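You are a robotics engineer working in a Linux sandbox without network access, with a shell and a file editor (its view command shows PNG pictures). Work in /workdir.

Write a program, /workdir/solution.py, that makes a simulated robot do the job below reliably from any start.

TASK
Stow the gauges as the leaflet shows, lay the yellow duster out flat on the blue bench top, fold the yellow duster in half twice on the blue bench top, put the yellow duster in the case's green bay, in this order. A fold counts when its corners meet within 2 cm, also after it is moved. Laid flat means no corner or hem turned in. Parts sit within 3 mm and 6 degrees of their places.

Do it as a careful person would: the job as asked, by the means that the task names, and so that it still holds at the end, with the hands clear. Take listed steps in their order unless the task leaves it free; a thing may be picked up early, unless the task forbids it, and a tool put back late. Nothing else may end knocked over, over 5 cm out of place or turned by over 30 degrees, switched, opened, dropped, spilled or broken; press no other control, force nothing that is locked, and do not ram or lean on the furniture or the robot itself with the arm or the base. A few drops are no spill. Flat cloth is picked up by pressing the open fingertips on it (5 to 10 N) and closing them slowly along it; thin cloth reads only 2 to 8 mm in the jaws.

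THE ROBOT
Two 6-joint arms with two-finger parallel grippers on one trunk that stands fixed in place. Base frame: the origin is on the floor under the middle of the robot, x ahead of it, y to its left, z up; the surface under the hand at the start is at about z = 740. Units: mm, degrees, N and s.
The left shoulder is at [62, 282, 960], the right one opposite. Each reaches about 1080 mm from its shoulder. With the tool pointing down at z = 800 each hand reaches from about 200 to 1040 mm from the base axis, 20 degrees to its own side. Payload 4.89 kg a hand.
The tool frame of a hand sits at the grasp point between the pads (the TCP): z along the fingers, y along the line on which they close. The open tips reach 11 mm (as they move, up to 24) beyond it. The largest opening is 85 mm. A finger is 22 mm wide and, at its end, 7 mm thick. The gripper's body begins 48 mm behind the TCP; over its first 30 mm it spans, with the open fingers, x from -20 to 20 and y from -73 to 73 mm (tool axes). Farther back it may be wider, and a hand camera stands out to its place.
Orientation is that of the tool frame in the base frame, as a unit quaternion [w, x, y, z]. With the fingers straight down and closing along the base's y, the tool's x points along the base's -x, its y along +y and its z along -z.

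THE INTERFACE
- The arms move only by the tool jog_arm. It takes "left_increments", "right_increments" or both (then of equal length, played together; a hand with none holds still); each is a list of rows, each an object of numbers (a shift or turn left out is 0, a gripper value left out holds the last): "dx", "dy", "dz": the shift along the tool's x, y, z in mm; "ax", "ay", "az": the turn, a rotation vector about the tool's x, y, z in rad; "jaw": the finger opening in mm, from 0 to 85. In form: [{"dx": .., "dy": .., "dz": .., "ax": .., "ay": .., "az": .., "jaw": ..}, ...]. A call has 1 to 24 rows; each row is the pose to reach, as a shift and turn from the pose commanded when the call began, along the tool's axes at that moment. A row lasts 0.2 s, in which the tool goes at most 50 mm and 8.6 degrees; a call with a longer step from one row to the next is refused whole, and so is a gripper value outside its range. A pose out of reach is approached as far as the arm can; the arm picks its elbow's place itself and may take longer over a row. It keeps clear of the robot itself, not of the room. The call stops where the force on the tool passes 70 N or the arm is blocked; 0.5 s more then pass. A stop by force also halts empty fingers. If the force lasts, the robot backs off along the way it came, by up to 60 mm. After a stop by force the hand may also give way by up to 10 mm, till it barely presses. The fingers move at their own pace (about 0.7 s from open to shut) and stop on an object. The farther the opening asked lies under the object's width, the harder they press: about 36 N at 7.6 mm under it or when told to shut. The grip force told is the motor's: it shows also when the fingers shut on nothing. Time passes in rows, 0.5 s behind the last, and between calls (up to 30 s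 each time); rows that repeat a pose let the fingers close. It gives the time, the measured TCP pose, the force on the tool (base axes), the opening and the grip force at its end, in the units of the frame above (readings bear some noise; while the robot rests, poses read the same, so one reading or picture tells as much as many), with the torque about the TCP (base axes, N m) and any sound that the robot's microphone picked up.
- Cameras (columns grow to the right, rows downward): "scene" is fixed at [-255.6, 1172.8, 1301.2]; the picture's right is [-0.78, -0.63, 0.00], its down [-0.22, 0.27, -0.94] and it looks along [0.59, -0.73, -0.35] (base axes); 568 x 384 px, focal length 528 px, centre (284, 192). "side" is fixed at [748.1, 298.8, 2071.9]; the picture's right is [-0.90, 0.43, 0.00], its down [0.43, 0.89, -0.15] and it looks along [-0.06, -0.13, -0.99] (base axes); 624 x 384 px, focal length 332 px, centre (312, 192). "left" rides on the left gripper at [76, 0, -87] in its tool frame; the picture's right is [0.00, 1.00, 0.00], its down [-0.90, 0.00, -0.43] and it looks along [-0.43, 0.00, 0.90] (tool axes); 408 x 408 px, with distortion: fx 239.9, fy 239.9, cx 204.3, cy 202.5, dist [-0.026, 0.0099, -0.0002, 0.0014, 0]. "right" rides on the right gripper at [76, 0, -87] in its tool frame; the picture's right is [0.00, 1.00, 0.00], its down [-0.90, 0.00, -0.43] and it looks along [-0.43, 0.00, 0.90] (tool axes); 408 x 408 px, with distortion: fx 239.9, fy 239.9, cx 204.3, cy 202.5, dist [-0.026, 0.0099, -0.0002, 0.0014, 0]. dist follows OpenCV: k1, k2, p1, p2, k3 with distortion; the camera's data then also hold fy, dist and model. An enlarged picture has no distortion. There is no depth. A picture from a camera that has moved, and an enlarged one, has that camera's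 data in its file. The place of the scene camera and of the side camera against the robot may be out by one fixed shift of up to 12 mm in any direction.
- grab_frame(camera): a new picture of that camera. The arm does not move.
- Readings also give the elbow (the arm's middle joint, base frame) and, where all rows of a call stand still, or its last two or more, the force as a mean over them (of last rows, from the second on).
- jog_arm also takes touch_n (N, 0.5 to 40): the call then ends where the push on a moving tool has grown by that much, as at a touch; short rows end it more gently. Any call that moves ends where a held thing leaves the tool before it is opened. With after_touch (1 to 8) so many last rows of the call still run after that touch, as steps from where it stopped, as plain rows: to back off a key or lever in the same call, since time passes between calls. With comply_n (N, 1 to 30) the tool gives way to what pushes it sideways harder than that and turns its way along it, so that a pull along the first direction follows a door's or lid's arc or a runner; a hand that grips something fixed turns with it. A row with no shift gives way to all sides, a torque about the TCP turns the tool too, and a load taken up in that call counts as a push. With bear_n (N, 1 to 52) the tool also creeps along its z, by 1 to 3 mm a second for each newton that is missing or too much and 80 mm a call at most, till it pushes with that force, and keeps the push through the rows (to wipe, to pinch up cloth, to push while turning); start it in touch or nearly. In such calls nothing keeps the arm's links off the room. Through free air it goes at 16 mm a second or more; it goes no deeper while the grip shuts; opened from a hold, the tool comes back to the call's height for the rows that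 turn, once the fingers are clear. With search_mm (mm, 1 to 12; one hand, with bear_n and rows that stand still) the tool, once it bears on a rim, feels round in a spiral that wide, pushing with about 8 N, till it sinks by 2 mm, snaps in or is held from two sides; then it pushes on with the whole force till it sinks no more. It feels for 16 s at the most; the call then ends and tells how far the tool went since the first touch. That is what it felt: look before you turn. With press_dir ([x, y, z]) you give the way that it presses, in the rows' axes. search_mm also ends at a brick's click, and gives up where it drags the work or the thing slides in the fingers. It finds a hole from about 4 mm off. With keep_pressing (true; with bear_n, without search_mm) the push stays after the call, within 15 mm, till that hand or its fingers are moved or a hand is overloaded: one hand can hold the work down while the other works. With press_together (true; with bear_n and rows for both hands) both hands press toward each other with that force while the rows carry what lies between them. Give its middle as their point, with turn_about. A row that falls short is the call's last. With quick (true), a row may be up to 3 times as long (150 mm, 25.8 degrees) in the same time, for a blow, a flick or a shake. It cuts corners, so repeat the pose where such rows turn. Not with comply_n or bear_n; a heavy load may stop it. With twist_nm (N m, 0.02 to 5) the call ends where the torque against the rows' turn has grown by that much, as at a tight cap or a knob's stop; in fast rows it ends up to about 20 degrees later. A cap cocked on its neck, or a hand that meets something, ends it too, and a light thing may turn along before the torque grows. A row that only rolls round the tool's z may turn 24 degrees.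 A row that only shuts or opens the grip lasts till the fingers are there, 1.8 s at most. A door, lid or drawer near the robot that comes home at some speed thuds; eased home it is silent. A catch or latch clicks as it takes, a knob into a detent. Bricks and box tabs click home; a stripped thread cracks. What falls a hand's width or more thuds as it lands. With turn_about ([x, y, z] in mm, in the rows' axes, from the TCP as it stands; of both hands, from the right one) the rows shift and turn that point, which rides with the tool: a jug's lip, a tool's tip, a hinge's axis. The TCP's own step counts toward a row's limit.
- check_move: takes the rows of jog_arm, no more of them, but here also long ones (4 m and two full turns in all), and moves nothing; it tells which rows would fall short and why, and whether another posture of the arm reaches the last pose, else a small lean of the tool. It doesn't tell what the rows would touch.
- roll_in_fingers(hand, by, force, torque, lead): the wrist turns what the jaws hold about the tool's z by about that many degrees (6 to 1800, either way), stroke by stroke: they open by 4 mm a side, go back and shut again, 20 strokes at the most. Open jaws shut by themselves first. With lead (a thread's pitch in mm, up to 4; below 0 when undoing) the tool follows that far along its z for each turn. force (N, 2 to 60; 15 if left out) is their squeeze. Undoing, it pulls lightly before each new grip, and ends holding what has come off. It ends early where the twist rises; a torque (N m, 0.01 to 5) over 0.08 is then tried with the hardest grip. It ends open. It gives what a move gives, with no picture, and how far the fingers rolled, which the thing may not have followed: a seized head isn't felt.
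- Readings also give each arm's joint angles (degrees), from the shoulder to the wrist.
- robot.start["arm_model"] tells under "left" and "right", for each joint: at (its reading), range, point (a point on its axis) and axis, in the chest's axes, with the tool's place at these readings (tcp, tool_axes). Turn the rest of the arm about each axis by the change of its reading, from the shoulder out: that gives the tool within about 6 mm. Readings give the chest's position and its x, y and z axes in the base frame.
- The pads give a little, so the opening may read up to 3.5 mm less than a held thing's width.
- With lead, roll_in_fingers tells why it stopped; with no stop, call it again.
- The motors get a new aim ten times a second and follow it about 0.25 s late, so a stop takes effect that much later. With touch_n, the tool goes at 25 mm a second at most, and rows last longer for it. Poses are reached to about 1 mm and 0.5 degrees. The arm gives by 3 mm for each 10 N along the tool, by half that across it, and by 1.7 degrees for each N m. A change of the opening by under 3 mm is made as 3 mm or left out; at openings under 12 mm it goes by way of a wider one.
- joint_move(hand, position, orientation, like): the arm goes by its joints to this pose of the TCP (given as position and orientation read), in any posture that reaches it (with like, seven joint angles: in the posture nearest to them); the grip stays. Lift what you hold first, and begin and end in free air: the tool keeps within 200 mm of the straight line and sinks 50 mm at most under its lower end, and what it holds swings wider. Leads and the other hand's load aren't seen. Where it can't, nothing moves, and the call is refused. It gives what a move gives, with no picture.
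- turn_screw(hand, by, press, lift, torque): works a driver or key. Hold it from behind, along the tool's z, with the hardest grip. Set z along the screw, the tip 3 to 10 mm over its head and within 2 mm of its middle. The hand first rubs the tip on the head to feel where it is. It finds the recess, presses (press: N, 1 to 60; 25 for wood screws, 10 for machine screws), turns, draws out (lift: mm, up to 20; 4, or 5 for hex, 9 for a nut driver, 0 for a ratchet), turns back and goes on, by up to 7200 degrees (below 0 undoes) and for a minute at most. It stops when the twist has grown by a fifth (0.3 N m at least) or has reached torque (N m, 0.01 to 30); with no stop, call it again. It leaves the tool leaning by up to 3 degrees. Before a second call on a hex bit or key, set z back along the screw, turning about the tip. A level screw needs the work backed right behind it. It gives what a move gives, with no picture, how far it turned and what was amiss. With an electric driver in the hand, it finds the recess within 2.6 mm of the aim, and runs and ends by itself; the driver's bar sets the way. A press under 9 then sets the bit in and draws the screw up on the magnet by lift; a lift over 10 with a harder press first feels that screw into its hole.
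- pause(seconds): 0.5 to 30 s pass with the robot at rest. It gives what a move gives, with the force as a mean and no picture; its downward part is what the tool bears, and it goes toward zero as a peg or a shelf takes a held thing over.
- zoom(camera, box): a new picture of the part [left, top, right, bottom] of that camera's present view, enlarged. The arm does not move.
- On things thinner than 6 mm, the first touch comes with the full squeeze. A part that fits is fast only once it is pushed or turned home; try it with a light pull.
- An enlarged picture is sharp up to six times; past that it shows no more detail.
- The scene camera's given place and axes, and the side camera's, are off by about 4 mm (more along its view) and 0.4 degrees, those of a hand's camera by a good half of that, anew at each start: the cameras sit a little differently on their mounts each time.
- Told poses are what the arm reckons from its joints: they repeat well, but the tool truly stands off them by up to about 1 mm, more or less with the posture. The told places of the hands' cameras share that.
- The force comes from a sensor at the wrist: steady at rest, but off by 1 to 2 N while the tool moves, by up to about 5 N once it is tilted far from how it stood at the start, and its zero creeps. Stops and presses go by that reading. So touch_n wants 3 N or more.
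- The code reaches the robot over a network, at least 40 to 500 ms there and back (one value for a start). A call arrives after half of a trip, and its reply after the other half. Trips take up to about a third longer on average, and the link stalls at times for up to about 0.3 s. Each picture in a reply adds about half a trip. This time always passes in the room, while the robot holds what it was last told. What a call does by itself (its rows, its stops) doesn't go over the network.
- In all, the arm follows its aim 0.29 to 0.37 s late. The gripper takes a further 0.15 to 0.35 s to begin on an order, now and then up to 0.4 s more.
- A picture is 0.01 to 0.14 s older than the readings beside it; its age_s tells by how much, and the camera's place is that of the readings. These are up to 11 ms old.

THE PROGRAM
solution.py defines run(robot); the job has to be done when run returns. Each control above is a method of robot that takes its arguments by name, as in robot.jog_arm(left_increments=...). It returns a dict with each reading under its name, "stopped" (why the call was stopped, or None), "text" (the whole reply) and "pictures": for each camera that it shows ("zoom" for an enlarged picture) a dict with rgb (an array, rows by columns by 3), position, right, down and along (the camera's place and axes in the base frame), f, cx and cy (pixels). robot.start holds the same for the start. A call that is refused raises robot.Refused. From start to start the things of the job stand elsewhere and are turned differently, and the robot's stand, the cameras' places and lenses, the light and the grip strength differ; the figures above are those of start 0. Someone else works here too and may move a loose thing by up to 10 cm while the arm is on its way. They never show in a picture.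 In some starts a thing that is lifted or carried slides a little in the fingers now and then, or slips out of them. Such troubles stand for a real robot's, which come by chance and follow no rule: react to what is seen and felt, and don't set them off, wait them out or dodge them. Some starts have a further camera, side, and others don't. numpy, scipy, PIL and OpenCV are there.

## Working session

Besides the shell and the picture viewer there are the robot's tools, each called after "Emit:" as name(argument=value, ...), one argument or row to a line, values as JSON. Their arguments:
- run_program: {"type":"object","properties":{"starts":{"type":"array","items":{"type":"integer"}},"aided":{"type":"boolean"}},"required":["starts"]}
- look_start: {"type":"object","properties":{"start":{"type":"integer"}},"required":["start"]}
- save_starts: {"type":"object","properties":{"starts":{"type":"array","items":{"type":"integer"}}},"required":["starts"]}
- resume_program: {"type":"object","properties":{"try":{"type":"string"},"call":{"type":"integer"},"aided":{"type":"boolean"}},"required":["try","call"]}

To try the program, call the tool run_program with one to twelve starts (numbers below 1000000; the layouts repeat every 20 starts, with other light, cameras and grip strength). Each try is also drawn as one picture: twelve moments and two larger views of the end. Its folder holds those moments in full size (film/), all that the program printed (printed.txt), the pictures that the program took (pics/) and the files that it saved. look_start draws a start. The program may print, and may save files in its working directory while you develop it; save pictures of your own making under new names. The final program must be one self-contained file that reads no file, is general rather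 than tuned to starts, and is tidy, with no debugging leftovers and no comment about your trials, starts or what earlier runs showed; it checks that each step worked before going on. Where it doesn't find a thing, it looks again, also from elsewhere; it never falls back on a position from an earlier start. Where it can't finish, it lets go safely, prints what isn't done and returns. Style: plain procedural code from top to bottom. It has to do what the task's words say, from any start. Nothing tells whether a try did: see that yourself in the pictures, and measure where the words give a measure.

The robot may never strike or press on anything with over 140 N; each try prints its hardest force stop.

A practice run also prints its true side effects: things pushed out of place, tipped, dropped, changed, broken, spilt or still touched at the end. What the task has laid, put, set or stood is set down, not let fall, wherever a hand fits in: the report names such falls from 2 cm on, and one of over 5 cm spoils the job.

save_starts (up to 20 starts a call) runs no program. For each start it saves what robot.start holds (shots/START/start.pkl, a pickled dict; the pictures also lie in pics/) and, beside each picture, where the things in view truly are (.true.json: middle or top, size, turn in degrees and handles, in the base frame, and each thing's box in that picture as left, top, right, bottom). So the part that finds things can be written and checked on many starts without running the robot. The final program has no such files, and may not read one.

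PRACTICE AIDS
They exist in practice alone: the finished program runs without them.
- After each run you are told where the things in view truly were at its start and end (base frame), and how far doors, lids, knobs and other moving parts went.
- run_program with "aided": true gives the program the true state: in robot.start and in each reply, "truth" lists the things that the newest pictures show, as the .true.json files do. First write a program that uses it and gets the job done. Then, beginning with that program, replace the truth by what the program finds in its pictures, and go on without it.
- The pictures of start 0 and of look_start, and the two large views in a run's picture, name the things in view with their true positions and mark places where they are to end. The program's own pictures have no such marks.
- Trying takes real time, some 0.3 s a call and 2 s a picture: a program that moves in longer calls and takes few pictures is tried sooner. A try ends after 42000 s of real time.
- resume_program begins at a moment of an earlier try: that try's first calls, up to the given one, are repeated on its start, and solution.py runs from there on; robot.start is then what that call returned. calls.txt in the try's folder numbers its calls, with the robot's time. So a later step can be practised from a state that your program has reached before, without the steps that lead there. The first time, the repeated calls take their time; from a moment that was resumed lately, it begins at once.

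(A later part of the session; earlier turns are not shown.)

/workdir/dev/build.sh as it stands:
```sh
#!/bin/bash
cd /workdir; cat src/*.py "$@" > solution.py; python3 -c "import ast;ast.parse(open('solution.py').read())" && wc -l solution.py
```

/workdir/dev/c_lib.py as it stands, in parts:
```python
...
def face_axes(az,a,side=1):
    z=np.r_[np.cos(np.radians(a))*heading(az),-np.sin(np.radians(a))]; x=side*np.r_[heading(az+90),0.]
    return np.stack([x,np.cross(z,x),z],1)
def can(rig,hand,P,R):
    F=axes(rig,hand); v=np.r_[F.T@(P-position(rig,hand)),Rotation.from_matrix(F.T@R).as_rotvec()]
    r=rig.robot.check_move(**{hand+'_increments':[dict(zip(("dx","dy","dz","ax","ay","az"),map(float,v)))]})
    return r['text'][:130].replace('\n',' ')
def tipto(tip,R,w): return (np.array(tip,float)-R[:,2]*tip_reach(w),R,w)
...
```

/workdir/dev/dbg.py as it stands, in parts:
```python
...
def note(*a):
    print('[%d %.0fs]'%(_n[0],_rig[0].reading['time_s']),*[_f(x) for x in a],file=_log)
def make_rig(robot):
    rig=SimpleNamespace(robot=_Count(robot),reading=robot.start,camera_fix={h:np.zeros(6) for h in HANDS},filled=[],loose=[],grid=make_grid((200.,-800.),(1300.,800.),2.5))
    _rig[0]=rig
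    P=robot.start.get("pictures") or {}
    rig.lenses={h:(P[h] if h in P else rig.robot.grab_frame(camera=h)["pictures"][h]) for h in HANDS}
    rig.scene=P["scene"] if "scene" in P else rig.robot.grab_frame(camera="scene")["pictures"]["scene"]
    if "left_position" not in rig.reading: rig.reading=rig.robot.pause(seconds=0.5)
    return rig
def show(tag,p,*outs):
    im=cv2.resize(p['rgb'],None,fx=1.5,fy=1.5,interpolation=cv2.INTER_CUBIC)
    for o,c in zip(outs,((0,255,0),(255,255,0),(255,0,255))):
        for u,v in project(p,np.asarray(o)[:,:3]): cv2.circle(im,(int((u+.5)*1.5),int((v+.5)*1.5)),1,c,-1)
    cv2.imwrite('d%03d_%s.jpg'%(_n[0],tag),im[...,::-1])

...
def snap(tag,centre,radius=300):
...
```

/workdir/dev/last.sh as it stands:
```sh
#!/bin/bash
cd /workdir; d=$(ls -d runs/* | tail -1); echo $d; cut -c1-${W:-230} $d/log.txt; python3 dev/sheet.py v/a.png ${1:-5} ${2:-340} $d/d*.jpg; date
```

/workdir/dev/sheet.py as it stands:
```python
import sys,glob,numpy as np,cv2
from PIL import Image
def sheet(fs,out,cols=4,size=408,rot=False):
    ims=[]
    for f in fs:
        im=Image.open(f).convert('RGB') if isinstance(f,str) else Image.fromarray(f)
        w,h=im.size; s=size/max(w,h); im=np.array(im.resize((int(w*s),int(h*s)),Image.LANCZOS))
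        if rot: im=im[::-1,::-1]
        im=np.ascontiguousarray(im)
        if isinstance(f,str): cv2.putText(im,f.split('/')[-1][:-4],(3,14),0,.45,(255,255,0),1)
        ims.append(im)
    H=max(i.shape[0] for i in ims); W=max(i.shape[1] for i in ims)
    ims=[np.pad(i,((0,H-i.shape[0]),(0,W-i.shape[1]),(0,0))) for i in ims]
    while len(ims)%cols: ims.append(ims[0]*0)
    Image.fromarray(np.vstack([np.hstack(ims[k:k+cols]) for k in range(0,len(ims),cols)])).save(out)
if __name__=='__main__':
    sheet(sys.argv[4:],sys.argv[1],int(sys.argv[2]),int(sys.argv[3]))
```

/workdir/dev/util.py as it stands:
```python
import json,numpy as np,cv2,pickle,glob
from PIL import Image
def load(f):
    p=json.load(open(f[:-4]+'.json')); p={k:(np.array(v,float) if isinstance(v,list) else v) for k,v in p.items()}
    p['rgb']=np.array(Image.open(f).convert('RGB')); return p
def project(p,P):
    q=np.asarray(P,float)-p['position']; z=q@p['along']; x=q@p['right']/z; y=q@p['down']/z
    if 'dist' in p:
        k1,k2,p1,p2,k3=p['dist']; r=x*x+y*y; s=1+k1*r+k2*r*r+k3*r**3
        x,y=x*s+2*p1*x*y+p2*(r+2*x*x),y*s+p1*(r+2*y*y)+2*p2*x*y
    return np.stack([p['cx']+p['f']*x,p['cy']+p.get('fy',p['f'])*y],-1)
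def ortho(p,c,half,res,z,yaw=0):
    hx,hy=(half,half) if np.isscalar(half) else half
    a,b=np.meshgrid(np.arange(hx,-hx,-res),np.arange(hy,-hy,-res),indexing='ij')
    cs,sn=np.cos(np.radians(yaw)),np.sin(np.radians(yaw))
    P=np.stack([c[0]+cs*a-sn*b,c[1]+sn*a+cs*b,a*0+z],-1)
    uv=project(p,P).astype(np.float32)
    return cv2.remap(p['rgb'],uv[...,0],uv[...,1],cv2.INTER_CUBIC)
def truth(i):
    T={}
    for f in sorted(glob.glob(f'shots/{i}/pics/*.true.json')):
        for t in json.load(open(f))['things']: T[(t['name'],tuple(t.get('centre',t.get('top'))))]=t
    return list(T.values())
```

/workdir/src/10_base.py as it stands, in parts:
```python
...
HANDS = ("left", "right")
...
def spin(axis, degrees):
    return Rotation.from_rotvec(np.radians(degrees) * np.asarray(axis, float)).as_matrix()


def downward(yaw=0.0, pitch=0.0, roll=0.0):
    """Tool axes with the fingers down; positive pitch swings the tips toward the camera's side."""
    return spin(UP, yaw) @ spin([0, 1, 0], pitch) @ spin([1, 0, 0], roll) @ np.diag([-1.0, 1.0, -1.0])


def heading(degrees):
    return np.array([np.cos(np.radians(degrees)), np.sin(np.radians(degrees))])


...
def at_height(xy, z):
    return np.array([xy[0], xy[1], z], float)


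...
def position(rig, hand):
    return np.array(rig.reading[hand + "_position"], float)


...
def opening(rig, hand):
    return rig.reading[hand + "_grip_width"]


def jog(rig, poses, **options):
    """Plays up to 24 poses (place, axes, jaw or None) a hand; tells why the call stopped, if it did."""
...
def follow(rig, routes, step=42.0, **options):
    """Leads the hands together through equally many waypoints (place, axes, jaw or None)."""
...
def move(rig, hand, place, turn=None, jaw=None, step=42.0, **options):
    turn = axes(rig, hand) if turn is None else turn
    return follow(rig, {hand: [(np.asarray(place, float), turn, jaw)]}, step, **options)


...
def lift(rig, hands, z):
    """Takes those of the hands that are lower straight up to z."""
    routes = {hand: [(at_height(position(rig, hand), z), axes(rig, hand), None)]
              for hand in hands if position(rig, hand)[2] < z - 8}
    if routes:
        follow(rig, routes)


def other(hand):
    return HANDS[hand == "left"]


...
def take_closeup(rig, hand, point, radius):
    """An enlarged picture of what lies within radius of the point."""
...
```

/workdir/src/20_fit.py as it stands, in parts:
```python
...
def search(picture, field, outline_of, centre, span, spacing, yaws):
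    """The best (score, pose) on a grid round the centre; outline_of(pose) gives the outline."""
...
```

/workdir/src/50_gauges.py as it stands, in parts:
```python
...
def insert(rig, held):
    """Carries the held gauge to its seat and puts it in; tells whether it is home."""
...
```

View /workdir/v/a.png

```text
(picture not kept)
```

```bash
cd /workdir
cat > dev/c1.py <<'EOF'
def run(robot):
    import re
    rig=make_rig(robot)
    for hand in ('right','left'):
        lift(rig,HANDS,1000)
        move(rig,other(hand),[600,600 if hand=='right' else -600,1040.],downward())
        for side in (-1,1):
            follow(rig,{hand:[(np.array([480,0,950.]),downward(),85),(np.array([400,0,850.]),face_axes(0,60,side),85)]})
            for a,az in ((45,0),(55,0),(45,30 if hand=='right' else -30)):
                out=[]
                for y in (-140,-70,0,70,140,210):
                    P,R,_=tipto((285,y,741),face_axes(az,a,side),0)
                    t=can(rig,hand,P,R); m=re.search(r'short by ([\d.]+)',t)
                    out.append('ok' if 'every' in t else m.group(1) if m else '?')
                note(hand,side,a,az,*out)
EOF
dev/build.sh dev/dbg.py dev/c_lib.py dev/c1.py; python3 - <<'EOF'
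import sys; sys.path.insert(0,'/workdir/dev')
from util import *
for i in range(20):
    t=truth(i)
    T=t if isinstance(t,list) else list(t.values())
    print(i,[ (x.get('top') or x.get('centre') or x.get('middle'))[:2] for x in T if isinstance(x,dict) and ('bench' in x['name'] or 'duster' in x['name'])])
EOF
```

```text
1134 solution.py
0 [[698.0, 438.0], [800.0, 90.0]]
1 [[581.0, 346.0], [750.0, -10.0]]
2 [[455.0, 289.0], [650.0, -60.0]]
3 [[685.0, 361.0], [850.0, -10.0]]
4 [[634.0, 384.0], [800.0, 40.0]]
5 [[695.0, 292.0], [800.0, -60.0]]
6 [[630.0, 411.0], [750.0, 40.0]]
7 [[537.0, 424.0], [700.0, 90.0]]
8 [[710.0, 341.0], [850.0, -10.0]]
9 [[632.0, 335.0], [700.0, -10.0]]
10 [[560.0, 357.0], [700.0, -10.0]]
11 [[597.0, 402.0], [700.0, 40.0]]
12 [[558.0, 403.0], [700.0, -10.0]]
13 [[683.0, 400.0], [800.0, 40.0]]
14 [[671.0, 281.0], [800.0, -60.0]]
15 [[606.0, 302.0], [800.0, -10.0]]
16 [[735.0, 399.0], [850.0, 40.0]]
17 [[566.0, 436.0], [700.0, 40.0]]
18 [[566.0, 315.0], [650.0, -60.0]]
19 [[647.0, 409.0], [750.0, 40.0]]
```

Emit:
resume_program(
  try="033_start42",
  call=324,
  aided=true,
)

```text
start 42: the program ran to its end; ended at 712 s after 86 calls; force stops 0; side effects: none; picture: runs/034_start42/film.png
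truly, at the start (base frame, mm): small setting ring middle [357.0, -471.0, 748.0], turned 126.0 degrees; small master plug middle [652.0, -37.0, 762.0], turned -32.0 degrees; middle setting ring middle [677.0, -417.0, 748.0], turned -143.0 degrees; middle master plug middle [782.0, 44.0, 762.0], turned 101.0 degrees; large setting ring middle [460.0, -417.0, 748.0], turned -4.0 degrees; large master plug middle [658.0, 90.0, 762.0], turned -133.0 degrees; small vee block middle [746.0, -66.0, 755.0], turned -91.0 degrees; small vee block middle [555.0, -51.0, 755.0], turned 112.0 degrees; cylinder square middle [484.0, -98.0, 763.0], turned 71.0 degrees; yellow duster middle [455.0, 289.0, 756.0], its own corners [[487.0, 356.0, 741.0], [539.0, 242.0, 749.0], [470.0, 154.0, 741.0], [343.0, 365.0, 741.0]], 42% lying open; blue bench top top [650.0, -60.0, 740.0], turned -90.0 degrees; case's green bay top [443.0, -270.0, 750.0], turned -90.0 degrees; wooden case middle [515.0, -270.0, 757.0], turned -90.0 degrees
truly, at the end (base frame, mm): small setting ring middle [564.0, -202.0, 770.0], turned 125.0 degrees; small master plug middle [659.0, -205.0, 772.0], turned -31.0 degrees; middle setting ring middle [563.0, -262.0, 770.0], turned -145.0 degrees; middle master plug middle [659.0, -266.0, 772.0], turned 102.0 degrees; large setting ring middle [563.0, -328.0, 770.0], turned -5.0 degrees; large master plug middle [659.0, -329.0, 772.0], turned -134.0 degrees; small vee block middle [613.0, -232.0, 765.0], turned 90.0 degrees; small vee block middle [613.0, -300.0, 765.0], turned -91.0 degrees; cylinder square middle [612.0, -345.0, 773.0], turned 69.0 degrees; yellow duster middle [349.0, 179.0, 745.0], its own corners [[283.0, 245.0, 746.0], [283.0, 230.0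, 736.0], [275.0, 239.0, 735.0], [273.0, 238.0, 746.0]], 27% lying open; blue bench top top [650.0, -60.0, 740.0], turned -90.0 degrees; case's green bay top [440.0, -266.0, 750.0], turned -90.0 degrees; wooden case middle [511.0, -266.0, 757.0], turned -90.0 degrees
```

```bash
cd /workdir && cat $(ls -d runs/* | tail -1)/log.txt
```

```text
[12 656s] right -1 45 0 12.0 11.0 10.0 11.0 13.0 30.0
[18 656s] right -1 55 0 ok ok ok ok ok 35.0
[24 656s] right -1 45 30 53.0 10.0 4.0 ok ok ok
[32 670s] right 1 45 0 13.0 11.0 10.0 10.0 12.0 33.0
[38 670s] right 1 55 0 ok ok ok ok ok 37.0
[44 670s] right 1 45 30 53.0 10.0 ok ok ok ok
[54 691s] left -1 45 0 13.0 11.0 10.0 11.0 13.0 56.0
[60 691s] left -1 55 0 ok ok ok ok ok 48.0
[66 691s] left -1 45 -30 ok ok ok 8.0 53.0 101.0
[74 705s] left 1 45 0 13.0 11.0 10.0 10.0 12.0 58.0
[80 705s] left 1 55 0 ok ok ok ok ok 49.0
[86 705s] left 1 45 -30 ok ok 4.0 11.0 54.0 101.0
```

```bash
cd /workdir
cat > dev/c1.py <<'EOF'
def run(robot):
    rig=make_rig(robot)
    front=310; M=20.
    Y={'left':M+48,'right':M-48}; R={'left':downward(-90,-8),'right':downward(90,-8)}
    def T(x,z,ang=0,w=0,wide=0): return {h:tipto((x,Y[h]+(wide if h=='left' else -wide),z),spin([0,1,0],ang)@R[h],w) for h in HANDS}
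    def go(pts,step=20,**o):
        r=follow(rig,{h:[p[h] for p in pts] for h in HANDS},step,**o); note('go',*[position(rig,h)-pts[-1][h][0] for h in HANDS],r)
    go([T(front-55,925,10),T(front-55,845,20)])
    E=front+165
    go([T(front,840,35),T(front+70,822,45),T(E-30,782,45),T(E,756,45)],15)
    jog(rig,{h:[T(E+w/4,756+w/4,45,w)[h] for w in (8,12,16,20,20,20)] for h in HANDS})
    go([T(E+50,775,45,20),T(E+60,830,45,20),T(E+10,950,0,85,80)],20)
    t=snap('free',(front+90,M,760),110)
    move(rig,'left',[600,500,1040.],downward())
    hand='right'; R=downward()
    C=np.array(t['own_corners']); x=C[:2,0].mean()+144; M=t['centre'][1]
    follow(rig,{hand:[tipto((x+30,M,900),R,70),tipto((x+30,M,770),R,70)]})
    follow(rig,{hand:[tipto((x+30,M,741),R,70)]},6)
    x=front-27+145
    follow(rig,{hand:[tipto((x,M,741),R,70)]},10)
    follow(rig,{hand:[tipto((x+25,M,745),R,70),tipto((x+25,M,850),R,70)]},20); snap('pushed',(front+40,M,750),100)
    a=50; F=face_axes(0,a,-1)
    def U(x,y,z,ang,w): return tipto((x,y,z),spin([0,1,0],ang-a)@F,w)
    note(follow(rig,{hand:[U(front+40,M,880,75,85),U(front-14,M,800,a,85)]}),position(rig,hand)-U(front-14,M,800,a,85)[0])
    note(follow(rig,{hand:[U(front-14,M,741,a,85),U(front-4,M,741,a,85)]},10),position(rig,hand)-U(front-4,M,741,a,85)[0])
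    snap('open',(front,M,750),70)
    jog(rig,{hand:[U(front-4,M,741+max(40-w,0)/10,a,w) for w in list(np.arange(72,-0.1,-6))+[0,0]]})
    note('shut',opening(rig,hand),rig.reading[hand+'_ft_force'])
    snap('shut',(front,M,750),70)
    follow(rig,{hand:[U(front,M,790,a+10,0),U(front+30,M,905,90,0)]},15); note(opening(rig,hand)); snap('hang',(front+30,M,840),110)
    x,y=440.,-266.
    follow(rig,{hand:[U(x-90,y,920,90,0),U(x-60,y,880,100,0),U(x-10,y,845,115,0)]},20); snap('wall',(x-30,y,790),120)
    follow(rig,{hand:[U(x+30,y,800,120,0),U(x+48,y,768,120,0)]},10); snap('in',(x,y,770),120)
    jog(rig,{hand:[U(x+48+w/4,y,768+w/4,120,w) for w in (8,12,16,16,16)]})
    follow(rig,{hand:[U(x+80,y,800,120,16),U(x+80,y,880,100,16)]},12); snap('free',(x,y,760),120)
    move(rig,hand,[x+30,y,980],downward(),85); show('top',take_closeup(rig,hand,np.array([x,y,750]),120))
EOF
dev/build.sh dev/dbg.py dev/c_lib.py dev/c1.py
```

```text
1155 solution.py
```

Emit:
resume_program(
  try="030_start42",
  call=301,
  aided=true,
)

```text
start 42: the program ran to its end; ended at 677 s after 30 calls; force stops 0; side effects: none; picture: runs/035_start42/film.png
truly, at the start (base frame, mm): small setting ring middle [357.0, -471.0, 748.0], turned 126.0 degrees; small master plug middle [652.0, -37.0, 762.0], turned -32.0 degrees; middle setting ring middle [677.0, -417.0, 748.0], turned -143.0 degrees; middle master plug middle [782.0, 44.0, 762.0], turned 101.0 degrees; large setting ring middle [460.0, -417.0, 748.0], turned -4.0 degrees; large master plug middle [658.0, 90.0, 762.0], turned -133.0 degrees; small vee block middle [746.0, -66.0, 755.0], turned -91.0 degrees; small vee block middle [555.0, -51.0, 755.0], turned 112.0 degrees; cylinder square middle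 [484.0, -98.0, 763.0], turned 71.0 degrees; yellow duster middle [455.0, 289.0, 756.0], its own corners [[487.0, 356.0, 741.0], [539.0, 242.0, 749.0], [470.0, 154.0, 741.0], [343.0, 365.0, 741.0]], 42% lying open; blue bench top top [650.0, -60.0, 740.0], turned -90.0 degrees; case's green bay top [443.0, -270.0, 750.0], turned -90.0 degrees; wooden case middle [515.0, -270.0, 757.0], turned -90.0 degrees
truly, at the end (base frame, mm): small setting ring middle [564.0, -202.0, 770.0], turned 125.0 degrees; small master plug middle [659.0, -205.0, 772.0], turned -31.0 degrees; middle setting ring middle [563.0, -262.0, 770.0], turned -145.0 degrees; middle master plug middle [659.0, -266.0, 772.0], turned 102.0 degrees; large setting ring middle [563.0, -328.0, 770.0], turned -5.0 degrees; large master plug middle [659.0, -329.0, 772.0], turned -134.0 degrees; small vee block middle [613.0, -232.0, 765.0], turned 90.0 degrees; small vee block middle [613.0, -300.0, 765.0], turned -91.0 degrees; cylinder square middle [612.0, -345.0, 773.0], turned 69.0 degrees; yellow duster middle [455.0, -265.0, 758.0], its own corners [[535.0, -208.0, 766.0], [505.0, -205.0, 758.0], [519.0, -201.0, 761.0], [531.0, -209.0, 765.0]], 26% lying open; blue bench top top [650.0, -60.0, 740.0], turned -90.0 degrees; case's green bay top [440.0, -266.0, 750.0], turned -90.0 degrees; wooden case middle [511.0, -266.0, 757.0], turned -90.0 degrees
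```

```bash
cd /workdir && dev/last.sh 5 340
```

```text
runs/035_start42
[4 605s] go [ 0.81 -0.62  0.58] [ 0.11 -0.78  1.58] None
[5 610s] go [-0.32  1.48 -1.32] [ 0.28 -0.38 -0.52] None
[7 616s] go [-1.   -0.13  0.43] [1.2  0.13 0.63] None
[8 616s] TRUTH free {'centre': [425.0, 16.0, 747.0], 'top_z': 770.0, 'own_corners': [[363.0, 85.0, 749.0], [364.0, 73.0, 741.0], [354.0, 82.0, 742.0], [353.0, 79.0, 747.0]], 'lies_open': 0.27}
[14 633s] TRUTH pushed {'centre': [350.0, 16.0, 747.0], 'top_z': 772.0, 'own_corners': [[288.0, 84.0, 748.0], [289.0, 72.0, 739.0], [279.0, 81.0, 739.0], [277.0, 77.0, 747.0]], 'lies_open': 0.26}
[15 638s] None [-0.14 -0.8  -0.11]
[16 640s] None [ 0.56  0.8  -0.81]
[17 640s] TRUTH open {'centre': [350.0, 16.0, 747.0], 'top_z': 772.0, 'own_corners': [[288.0, 84.0, 748.0], [289.0, 72.0, 739.0], [279.0, 81.0, 739.0], [277.0, 77.0, 747.0]], 'lies_open': 0.26}
[18 651s] shut 6.7 [2.4, 0.1, 4.8]
[19 651s] TRUTH shut {'centre': [350.0, 16.0, 748.0], 'top_z': 772.0, 'own_corners': [[291.0, 83.0, 762.0], [288.0, 70.0, 746.0], [281.0, 80.0, 757.0], [283.0, 76.0, 763.0]], 'lies_open': 0.25}
[20 656s] 4.0
[21 656s] TRUTH hang {'centre': [342.0, 16.0, 857.0], 'top_z': 930.0, 'own_corners': [[366.0, 78.0, 920.0], [330.0, 70.0, 917.0], [330.0, 76.0, 927.0], [361.0, 71.0, 929.0]], 'lies_open': 0.08}
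[23 663s] TRUTH wall {'centre': [416.0, -266.0, 803.0], 'top_z': 869.0, 'own_corners': [[480.0, -236.0, 843.0], [423.0, -211.0, 862.0], [453.0, -207.0, 861.0], [470.0, -234.0, 854.0]], 'lies_open': 0.14}
[25 667s] TRUTH in {'centre': [451.0, -263.0, 763.0], 'top_z': 790.0, 'own_corners': [[532.0, -220.0, 765.0], [494.0, -210.0, 783.0], [505.0, -203.0, 787.0], [524.0, -217.0, 776.0]], 'lies_open': 0.23}
[28 672s] TRUTH free {'centre': [455.0, -265.0, 758.0], 'top_z': 785.0, 'own_corners': [[535.0, -208.0, 766.0], [505.0, -205.0, 758.0], [519.0, -201.0, 761.0], [531.0, -209.0, 765.0]], 'lies_open': 0.26}
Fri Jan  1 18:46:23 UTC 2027
```

View /workdir/v/a.png

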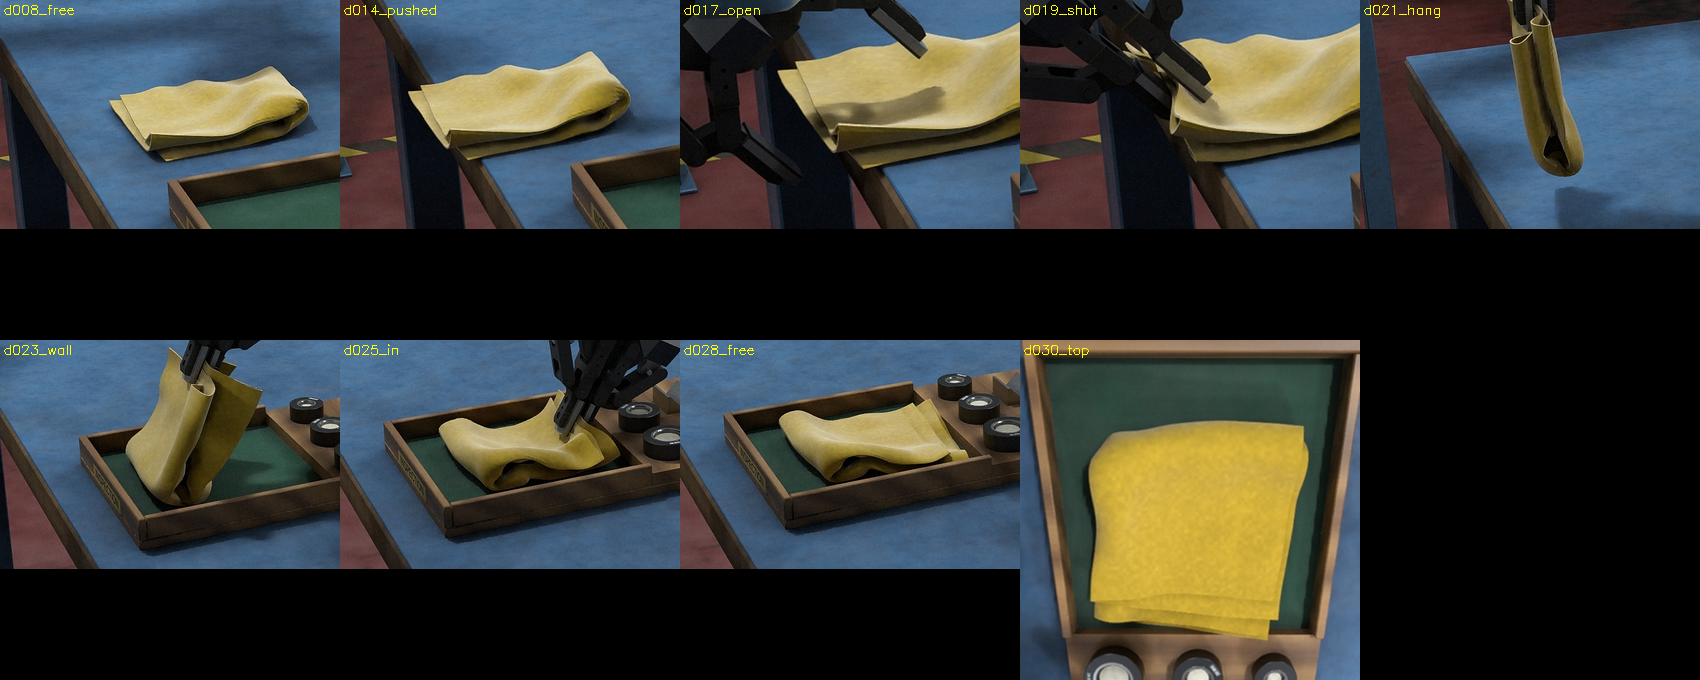

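```bash
cd /workdir
cat > dev/c1.py <<'EOF'
def run(robot):
    rig=make_rig(robot)
    hand='right'
    a=50; F=face_axes(0,a,-1)
    def U(x,y,z,ang,w): return tipto((x,y,z),spin([0,1,0],ang-a)@F,w)
    x,y=440.,-266.
    follow(rig,{hand:[U(x+55,y,925,70,0),U(x+45,y,880,60,0),U(x+10,y,858,52,0)]},20); snap('wall',(x,y,800),110)
    follow(rig,{hand:[U(x-25,y,825,50,0),U(x-45,y,790,50,0),U(x-52,y,768,52,0)]},10); snap('in',(x,y,770),110); note(rig.reading[hand+'_ft_force'])
    jog(rig,{hand:[U(x-52+w/3,y,768+w/3,52,w) for w in (8,12,16,16,16)]})
    follow(rig,{hand:[U(x-80,y,812,52,16),U(x-80,y,880,75,16)]},12); snap('free',(x,y,760),110)
    move(rig,hand,[x+30,y,980],downward(),85); show('top',take_closeup(rig,hand,np.array([x,y,750]),120))
EOF
dev/build.sh dev/dbg.py dev/c_lib.py dev/c1.py
```

```text
1130 solution.py
```

Emit:
resume_program(
  try="035_start42",
  call=322,
  aided=true,
)

```text
start 42: the program crashed; ended at 667 s after 8 calls; force stops 0; side effects: gc duster is still touched; picture: runs/036_start42/film.png
truly, at the start (base frame, mm): small setting ring middle [357.0, -471.0, 748.0], turned 126.0 degrees; small master plug middle [652.0, -37.0, 762.0], turned -32.0 degrees; middle setting ring middle [677.0, -417.0, 748.0], turned -143.0 degrees; middle master plug middle [782.0, 44.0, 762.0], turned 101.0 degrees; large setting ring middle [460.0, -417.0, 748.0], turned -4.0 degrees; large master plug middle [658.0, 90.0, 762.0], turned -133.0 degrees; small vee block middle [746.0, -66.0, 755.0], turned -91.0 degrees; small vee block middle [555.0, -51.0, 755.0], turned 112.0 degrees; cylinder square middle [484.0, -98.0, 763.0], turned 71.0 degrees; yellow duster middle [455.0, 289.0, 756.0], its own corners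 [[487.0, 356.0, 741.0], [539.0, 242.0, 749.0], [470.0, 154.0, 741.0], [343.0, 365.0, 741.0]], 42% lying open; blue bench top top [650.0, -60.0, 740.0], turned -90.0 degrees; case's green bay top [443.0, -270.0, 750.0], turned -90.0 degrees; wooden case middle [515.0, -270.0, 757.0], turned -90.0 degrees
truly, at the end (base frame, mm): small setting ring middle [564.0, -202.0, 770.0], turned 125.0 degrees; small master plug middle [659.0, -205.0, 772.0], turned -31.0 degrees; middle setting ring middle [563.0, -262.0, 770.0], turned -145.0 degrees; middle master plug middle [659.0, -266.0, 772.0], turned 102.0 degrees; large setting ring middle [563.0, -328.0, 770.0], turned -5.0 degrees; large master plug middle [659.0, -329.0, 772.0], turned -134.0 degrees; small vee block middle [613.0, -232.0, 765.0], turned 90.0 degrees; small vee block middle [613.0, -300.0, 765.0], turned -91.0 degrees; cylinder square middle [612.0, -345.0, 773.0], turned 69.0 degrees; yellow duster middle [454.0, -265.0, 805.0], its own corners [[438.0, -199.0, 870.0], [420.0, -211.0, 853.0], [412.0, -208.0, 859.0], [428.0, -205.0, 873.0]], 15% lying open; blue bench top top [650.0, -60.0, 740.0], turned -90.0 degrees; case's green bay top [440.0, -266.0, 750.0], turned -90.0 degrees; wooden case middle [511.0, -266.0, 757.0], turned -90.0 degrees
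Traceback (most recent call last):
  File "solution.py", line 1128, in run
    jog(rig,{hand:[U(x-52+w/3,y,768+w/3,52,w) for w in (8,12,16,16,16)]})
    ~~~^^^^^^^^^^^^^^^^^^^^^^^^^^^^^^^^^^^^^^^^^^^^^^^^^^^^^^^^^^^^^^^^^^
  File "solution.py", line 90, in jog
    rig.reading = rig.robot.jog_arm(**arguments, **options)
                  ~~~~~~~~~~~~~~~~~^^^^^^^^^^^^^^^^^^^^^^^^
  File "solution.py", line 944, in f
    return v(**kw)
Refused: row 1 steps farther than a row can; nothing moved
```

```bash
cd /workdir && dev/last.sh 4 340
```

```text
runs/036_start42
[5 664s] TRUTH wall {'centre': [462.0, -265.0, 814.0], 'top_z': 884.0, 'own_corners': [[450.0, -199.0, 881.0], [432.0, -211.0, 865.0], [424.0, -207.0, 870.0], [439.0, -205.0, 884.0]], 'lies_open': 0.13}
[7 666s] TRUTH in {'centre': [454.0, -265.0, 805.0], 'top_z': 873.0, 'own_corners': [[438.0, -199.0, 870.0], [420.0, -211.0, 853.0], [412.0, -208.0, 859.0], [428.0, -205.0, 873.0]], 'lies_open': 0.15}
[7 666s] [2.5, 0.2, 2.1]
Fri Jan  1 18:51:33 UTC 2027
```

View /workdir/v/a.png

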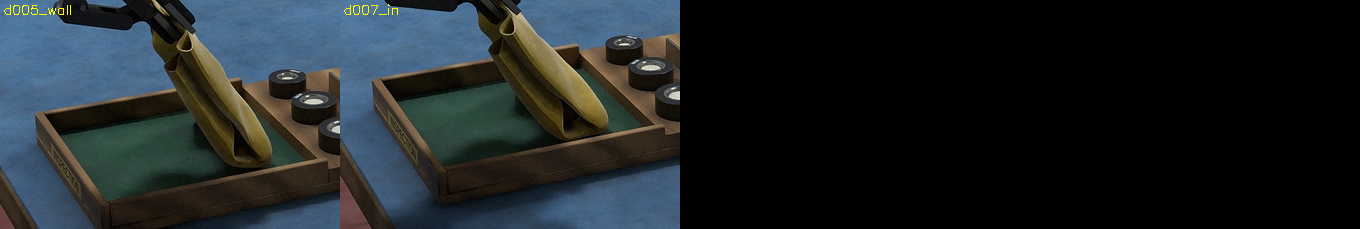

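```bash
cd /workdir && cat > dev/c1.py <<'EOF'
def run(robot):
    rig=make_rig(robot)
    hand='right'
    x,y=440.,-266.
    def U(s,z,ang,w): return tipto((x,y+s,z),face_axes(90,ang,-1),w)
    note(follow(rig,{hand:[tipto((450,-100,930),face_axes(45,80,-1),0),U(45,925,65,0),U(30,880,55,0),U(0,858,50,0)]},20),position(rig,hand)-U(0,858,50,0)[0]); snap('wall',(x,y,800),110)
    note(follow(rig,{hand:[U(-28,825,50,0),U(-45,790,50,0),U(-52,768,52,0)]},10),position(rig,hand)-U(-52,768,52,0)[0]); snap('in',(x,y,770),110); note(rig.reading[hand+'_ft_force'])
    follow(rig,{hand:[U(-52+w/3,768+w/3,52,w) for w in (8,12,16,16,16)]})
    follow(rig,{hand:[U(-80,812,52,16),U(-80,880,75,16)]},12); snap('free',(x,y,760),110)
    follow(rig,{hand:[(np.array([x+30,y,980]),downward(90),85),(np.array([x+30,y,980]),downward(),85)]}); show('top',take_closeup(rig,hand,np.array([x,y,750]),120))
EOF
dev/build.sh dev/dbg.py dev/c_lib.py dev/c1.py
```

```text
1129 solution.py
```

Emit:
resume_program(
  try="035_start42",
  call=322,
  aided=true,
)

```text
start 42: the program ran to its end; ended at 677 s after 12 calls; force stops 0; side effects: none; picture: runs/037_start42/film.png
truly, at the start (base frame, mm): small setting ring middle [357.0, -471.0, 748.0], turned 126.0 degrees; small master plug middle [652.0, -37.0, 762.0], turned -32.0 degrees; middle setting ring middle [677.0, -417.0, 748.0], turned -143.0 degrees; middle master plug middle [782.0, 44.0, 762.0], turned 101.0 degrees; large setting ring middle [460.0, -417.0, 748.0], turned -4.0 degrees; large master plug middle [658.0, 90.0, 762.0], turned -133.0 degrees; small vee block middle [746.0, -66.0, 755.0], turned -91.0 degrees; small vee block middle [555.0, -51.0, 755.0], turned 112.0 degrees; cylinder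 square middle [484.0, -98.0, 763.0], turned 71.0 degrees; yellow duster middle [455.0, 289.0, 756.0], its own corners [[487.0, 356.0, 741.0], [539.0, 242.0, 749.0], [470.0, 154.0, 741.0], [343.0, 365.0, 741.0]], 42% lying open; blue bench top top [650.0, -60.0, 740.0], turned -90.0 degrees; case's green bay top [443.0, -270.0, 750.0], turned -90.0 degrees; wooden case middle [515.0, -270.0, 757.0], turned -90.0 degrees
truly, at the end (base frame, mm): small setting ring middle [564.0, -202.0, 770.0], turned 125.0 degrees; small master plug middle [659.0, -205.0, 772.0], turned -31.0 degrees; middle setting ring middle [563.0, -262.0, 770.0], turned -145.0 degrees; middle master plug middle [659.0, -266.0, 772.0], turned 102.0 degrees; large setting ring middle [563.0, -328.0, 770.0], turned -5.0 degrees; large master plug middle [659.0, -329.0, 772.0], turned -134.0 degrees; small vee block middle [613.0, -232.0, 765.0], turned 90.0 degrees; small vee block middle [613.0, -300.0, 765.0], turned -91.0 degrees; cylinder square middle [612.0, -345.0, 773.0], turned 69.0 degrees; yellow duster middle [428.0, -224.0, 763.0], its own corners [[354.0, -243.0, 763.0], [349.0, -234.0, 751.0], [349.0, -256.0, 770.0], [357.0, -261.0, 759.0]], 23% lying open; blue bench top top [650.0, -60.0, 740.0], turned -90.0 degrees; case's green bay top [440.0, -266.0, 750.0], turned -90.0 degrees; wooden case middle [511.0, -266.0, 757.0], turned -90.0 degrees
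```

```bash
cd /workdir && dev/last.sh 4 340
```

```text
runs/037_start42
[4 663s] None [-0.1  70.95 71.1 ]
[5 663s] TRUTH wall {'centre': [440.0, -194.0, 879.0], 'top_z': 953.0, 'own_corners': [[375.0, -185.0, 947.0], [386.0, -211.0, 935.0], [380.0, -219.0, 942.0], [380.0, -195.0, 953.0]], 'lies_open': 0.11}
[6 665s] None [  0.   122.2  159.28]
[7 665s] TRUTH in {'centre': [440.0, -194.0, 878.0], 'top_z': 952.0, 'own_corners': [[375.0, -185.0, 946.0], [386.0, -212.0, 934.0], [381.0, -219.0, 940.0], [380.0, -195.0, 952.0]], 'lies_open': 0.11}
[7 665s] [2.1, -0.5, 0.1]
[10 670s] TRUTH free {'centre': [428.0, -224.0, 763.0], 'top_z': 801.0, 'own_corners': [[354.0, -243.0, 763.0], [349.0, -234.0, 751.0], [349.0, -256.0, 770.0], [357.0, -261.0, 759.0]], 'lies_open': 0.23}
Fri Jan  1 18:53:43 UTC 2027
```

View /workdir/v/a.png

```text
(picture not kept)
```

```bash
cd /workdir && python3 - <<'EOF'
import pickle,numpy as np
s=pickle.load(open('shots/2/start.pkl','rb'))
m=s['arm_model']['right']
print(m)
print(s['right_joint angles'],s['right_position'],s['right_elbow'])
EOF
cat > dev/c1.py <<'EOF'
def run(robot):
    import re
    rig=make_rig(robot)
    hand='right'
    x,y=440.,-266.
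    note(rig.reading['right_joint angles'])
    follow(rig,{hand:[tipto((450,-200,930),face_axes(0,90,-1),0)]},30); note(rig.reading['right_joint angles'])
    for side in (-1,1):
      for az in (0,90,180,-90):
        for a in (50,60):
            P,R,_=tipto(at_height(np.array([x,y])-52*heading(az),768),face_axes(az,a,side),0)
            note(side,az,a,can(rig,hand,P,R))
EOF
dev/build.sh dev/dbg.py dev/c_lib.py dev/c1.py
```

```text
{'at': [-22.51, 3.69, 0.0, 97.16, 100.82, 89.99, -22.43], 'range': [[-170.0, 170.0], [-95.0, 112.0], [0.0, 0.0], [2.0, 164.0], [-66.0, 273.0], [-170.0, 170.0], [-175.0, 175.0]], 'point': [[60.0, -420.0, 0.0], [112.8, -292.5, 0.0], [112.8, -292.5, 0.0], [88.0, -424.0, 424.1], [443.6, -571.4, 350.3], [492.2, -454.1, 350.3], [584.6, -492.3, 250.2]], 'axis': [[0.0, 0.0, 1.0], [0.3829, 0.9238, 0.0], [0.0, 0.0, 0.0], [0.3829, 0.9238, 0.0], [-0.3829, -0.9238, 0.0], [-0.9238, 0.3829, 0.0005], [-0.0005, 0.0003, -1.0]], 'slides': [False, False, False, False, False, False, False], 'tcp': [584.5, -492.3, 108.2], 'tool_axes': [[-1.0, 0.0015, 0.0005], [0.0015, 1.0, 0.0003], [-0.0005, 0.0003, -1.0]]}
[-22.5, 3.7, 0.0, 97.2, 100.8, 90.0, -22.4] [584.4, -492.4, 1068.4] [87.9, -423.9, 1383.9]
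1131 solution.py
```

Emit:
resume_program(
  try="035_start42",
  call=322,
  aided=true,
)

```text
start 42: the program ran to its end; ended at 668 s after 20 calls; force stops 0; side effects: gc duster is still touched; picture: runs/038_start42/film.png
truly, at the start (base frame, mm): small setting ring middle [357.0, -471.0, 748.0], turned 126.0 degrees; small master plug middle [652.0, -37.0, 762.0], turned -32.0 degrees; middle setting ring middle [677.0, -417.0, 748.0], turned -143.0 degrees; middle master plug middle [782.0, 44.0, 762.0], turned 101.0 degrees; large setting ring middle [460.0, -417.0, 748.0], turned -4.0 degrees; large master plug middle [658.0, 90.0, 762.0], turned -133.0 degrees; small vee block middle [746.0, -66.0, 755.0], turned -91.0 degrees; small vee block middle [555.0, -51.0, 755.0], turned 112.0 degrees; cylinder square middle [484.0, -98.0, 763.0], turned 71.0 degrees; yellow duster middle [455.0, 289.0, 756.0], its own corners [[487.0, 356.0, 741.0], [539.0, 242.0, 749.0], [470.0, 154.0, 741.0], [343.0, 365.0, 741.0]], 42% lying open; blue bench top top [650.0, -60.0, 740.0], turned -90.0 degrees; case's green bay top [443.0, -270.0, 750.0], turned -90.0 degrees; wooden case middle [515.0, -270.0, 757.0], turned -90.0 degrees
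truly, at the end (base frame, mm): small setting ring middle [564.0, -202.0, 770.0], turned 125.0 degrees; small master plug middle [659.0, -205.0, 772.0], turned -31.0 degrees; middle setting ring middle [563.0, -262.0, 770.0], turned -145.0 degrees; middle master plug middle [659.0, -266.0, 772.0], turned 102.0 degrees; large setting ring middle [563.0, -328.0, 770.0], turned -5.0 degrees; large master plug middle [659.0, -329.0, 772.0], turned -134.0 degrees; small vee block middle [613.0, -232.0, 765.0], turned 90.0 degrees; small vee block middle [613.0, -300.0, 765.0], turned -91.0 degrees; cylinder square middle [612.0, -345.0, 773.0], turned 69.0 degrees; yellow duster middle [449.0, -199.0, 883.0], its own corners [[472.0, -137.0, 946.0], [437.0, -144.0, 943.0], [437.0, -139.0, 953.0], [468.0, -144.0, 955.0]], 7% lying open; blue bench top top [650.0, -60.0, 740.0], turned -90.0 degrees; case's green bay top [440.0, -266.0, 750.0], turned -90.0 degrees; wooden case middle [511.0, -266.0, 757.0], turned -90.0 degrees
```

```bash
cd /workdir && cat $(ls -d runs/* | tail -1)/log.txt
```

```text
[3 656s] [42.0, 9.5, 0.0, 112.9, 122.3, 89.8, -48.0]
[4 662s] [12.2, -2.3, 0.0, 120.9, 118.4, 90.1, -77.8]
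[5 662s] -1 0 50 right hand would fall short: row 1 (row 1: the arm would meet the robot's body; short by 49.0 mm and 10.0 degrees; another posture
[6 662s] -1 0 60 right hand would fall short: row 1 (row 1: the arm would meet the robot's body; short by 27.0 mm and 4.0 degrees; no clear posture
[7 662s] -1 90 50 right hand would fall short: row 1 (row 1: joint 6 at its end (1 is at the shoulder); short by 61.0 mm and 27.0 degrees; another p
[8 662s] -1 90 60 right hand would fall short: row 1 (row 1: joint 6 at its end (1 is at the shoulder); short by 51.0 mm and 23.0 degrees; another p
[9 662s] -1 180 50 right hand would fall short: row 1 (row 1: joint 6 at its end (1 is at the shoulder); short by 102.0 mm and 97.0 degrees; another 
[10 662s] -1 180 60 right hand would fall short: row 1 (row 1: joint 6 at its end (1 is at the shoulder); short by 99.0 mm and 95.0 degrees; another p
[11 662s] -1 -90 50 every row is in reach
[12 662s] -1 -90 60 every row is in reach
[13 662s] 1 0 50 right hand would fall short: row 1 (row 1: joint 6 at its end (1 is at the shoulder); short by 76.0 mm and 70.0 degrees; another p
[14 662s] 1 0 60 right hand would fall short: row 1 (row 1: joint 6 at its end (1 is at the shoulder); short by 79.0 mm and 74.0 degrees; no clear 
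[15 662s] 1 90 50 every row is in reach
[16 662s] 1 90 60 every row is in reach
[17 662s] 1 180 50 every row is in reach
[18 662s] 1 180 60 every row is in reach
[19 662s] 1 -90 50 every row is in reach
[20 662s] 1 -90 60 every row is in reach
```

```bash
cd /workdir
cat > dev/c1.py <<'EOF'
def run(robot):
    rig=make_rig(robot)
    hand='right'; front=310; M=16.; a=50
    def U(x,y,z,ang,w): return tipto((x,y,z),face_axes(0,ang,1),w)
    note(follow(rig,{hand:[U(front+40,M,880,75,85),U(front-14,M,800,a,85)]}),position(rig,hand)-U(front-14,M,800,a,85)[0])
    note(follow(rig,{hand:[U(front-14,M,741,a,85),U(front-4,M,741,a,85)]},10),position(rig,hand)-U(front-4,M,741,a,85)[0])
    jog(rig,{hand:[U(front-4,M,741+max(40-w,0)/10,a,w) for w in list(np.arange(72,-0.1,-6))+[0,0]]})
    note('shut',opening(rig,hand),rig.reading[hand+'_ft_force'])
    follow(rig,{hand:[U(front,M,790,a+5,0),U(front+50,M,910,65,0)]},15); note(opening(rig,hand)); snap('hang',(front+60,M,840),110)
    x,y=440.,-266.
    def U(s,z,ang,w): return tipto((x,y+s,z),face_axes(90,ang,1),w)
    note(follow(rig,{hand:[tipto((450,-100,930),face_axes(45,65,1),0),U(20,925,60,0),U(10,875,55,0),U(-5,855,50,0)]},20),position(rig,hand)-U(-5,855,50,0)[0]); snap('wall',(x,y,800),110)
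    note(follow(rig,{hand:[U(-28,825,50,0),U(-45,790,50,0),U(-52,768,52,0)]},10),position(rig,hand)-U(-52,768,52,0)[0]); snap('in',(x,y,770),110); note(rig.reading[hand+'_ft_force'])
    follow(rig,{hand:[U(-52+w/3,768+w/3,52,w) for w in (8,12,16,16,16)]})
    follow(rig,{hand:[U(-80,812,52,16),U(-80,880,75,16)]},12); snap('free',(x,y,760),110)
    follow(rig,{hand:[(np.array([x+30,y,980]),downward(),85)]}); show('top',take_closeup(rig,hand,np.array([x,y,750]),120))
EOF
dev/build.sh dev/dbg.py dev/c_lib.py dev/c1.py
```

```text
1135 solution.py
```

Emit:
resume_program(
  try="035_start42",
  call=315,
  aided=true,
)

```text
start 42: the program ran to its end; ended at 675 s after 17 calls; force stops 0; side effects: none; picture: runs/039_start42/film.png
truly, at the start (base frame, mm): small setting ring middle [357.0, -471.0, 748.0], turned 126.0 degrees; small master plug middle [652.0, -37.0, 762.0], turned -32.0 degrees; middle setting ring middle [677.0, -417.0, 748.0], turned -143.0 degrees; middle master plug middle [782.0, 44.0, 762.0], turned 101.0 degrees; large setting ring middle [460.0, -417.0, 748.0], turned -4.0 degrees; large master plug middle [658.0, 90.0, 762.0], turned -133.0 degrees; small vee block middle [746.0, -66.0, 755.0], turned -91.0 degrees; small vee block middle [555.0, -51.0, 755.0], turned 112.0 degrees; cylinder square middle [484.0, -98.0, 763.0], turned 71.0 degrees; yellow duster middle [455.0, 289.0, 756.0], its own corners [[487.0, 356.0, 741.0], [539.0, 242.0, 749.0], [470.0, 154.0, 741.0], [343.0, 365.0, 741.0]], 42% lying open; blue bench top top [650.0, -60.0, 740.0], turned -90.0 degrees; case's green bay top [443.0, -270.0, 750.0], turned -90.0 degrees; wooden case middle [515.0, -270.0, 757.0], turned -90.0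 degrees
truly, at the end (base frame, mm): small setting ring middle [564.0, -202.0, 770.0], turned 125.0 degrees; small master plug middle [659.0, -205.0, 772.0], turned -31.0 degrees; middle setting ring middle [563.0, -262.0, 770.0], turned -145.0 degrees; middle master plug middle [659.0, -266.0, 772.0], turned 102.0 degrees; large setting ring middle [563.0, -328.0, 770.0], turned -5.0 degrees; large master plug middle [659.0, -329.0, 772.0], turned -134.0 degrees; small vee block middle [613.0, -232.0, 765.0], turned 90.0 degrees; small vee block middle [613.0, -300.0, 765.0], turned -91.0 degrees; cylinder square middle [612.0, -345.0, 773.0], turned 69.0 degrees; yellow duster middle [442.0, -293.0, 759.0], its own corners [[381.0, -354.0, 768.0], [381.0, -348.0, 751.0], [377.0, -358.0, 766.0], [387.0, -358.0, 772.0]], 25% lying open; blue bench top top [650.0, -60.0, 740.0], turned -90.0 degrees; case's green bay top [440.0, -266.0, 750.0], turned -90.0 degrees; wooden case middle [511.0, -266.0, 757.0], turned -90.0 degrees
```

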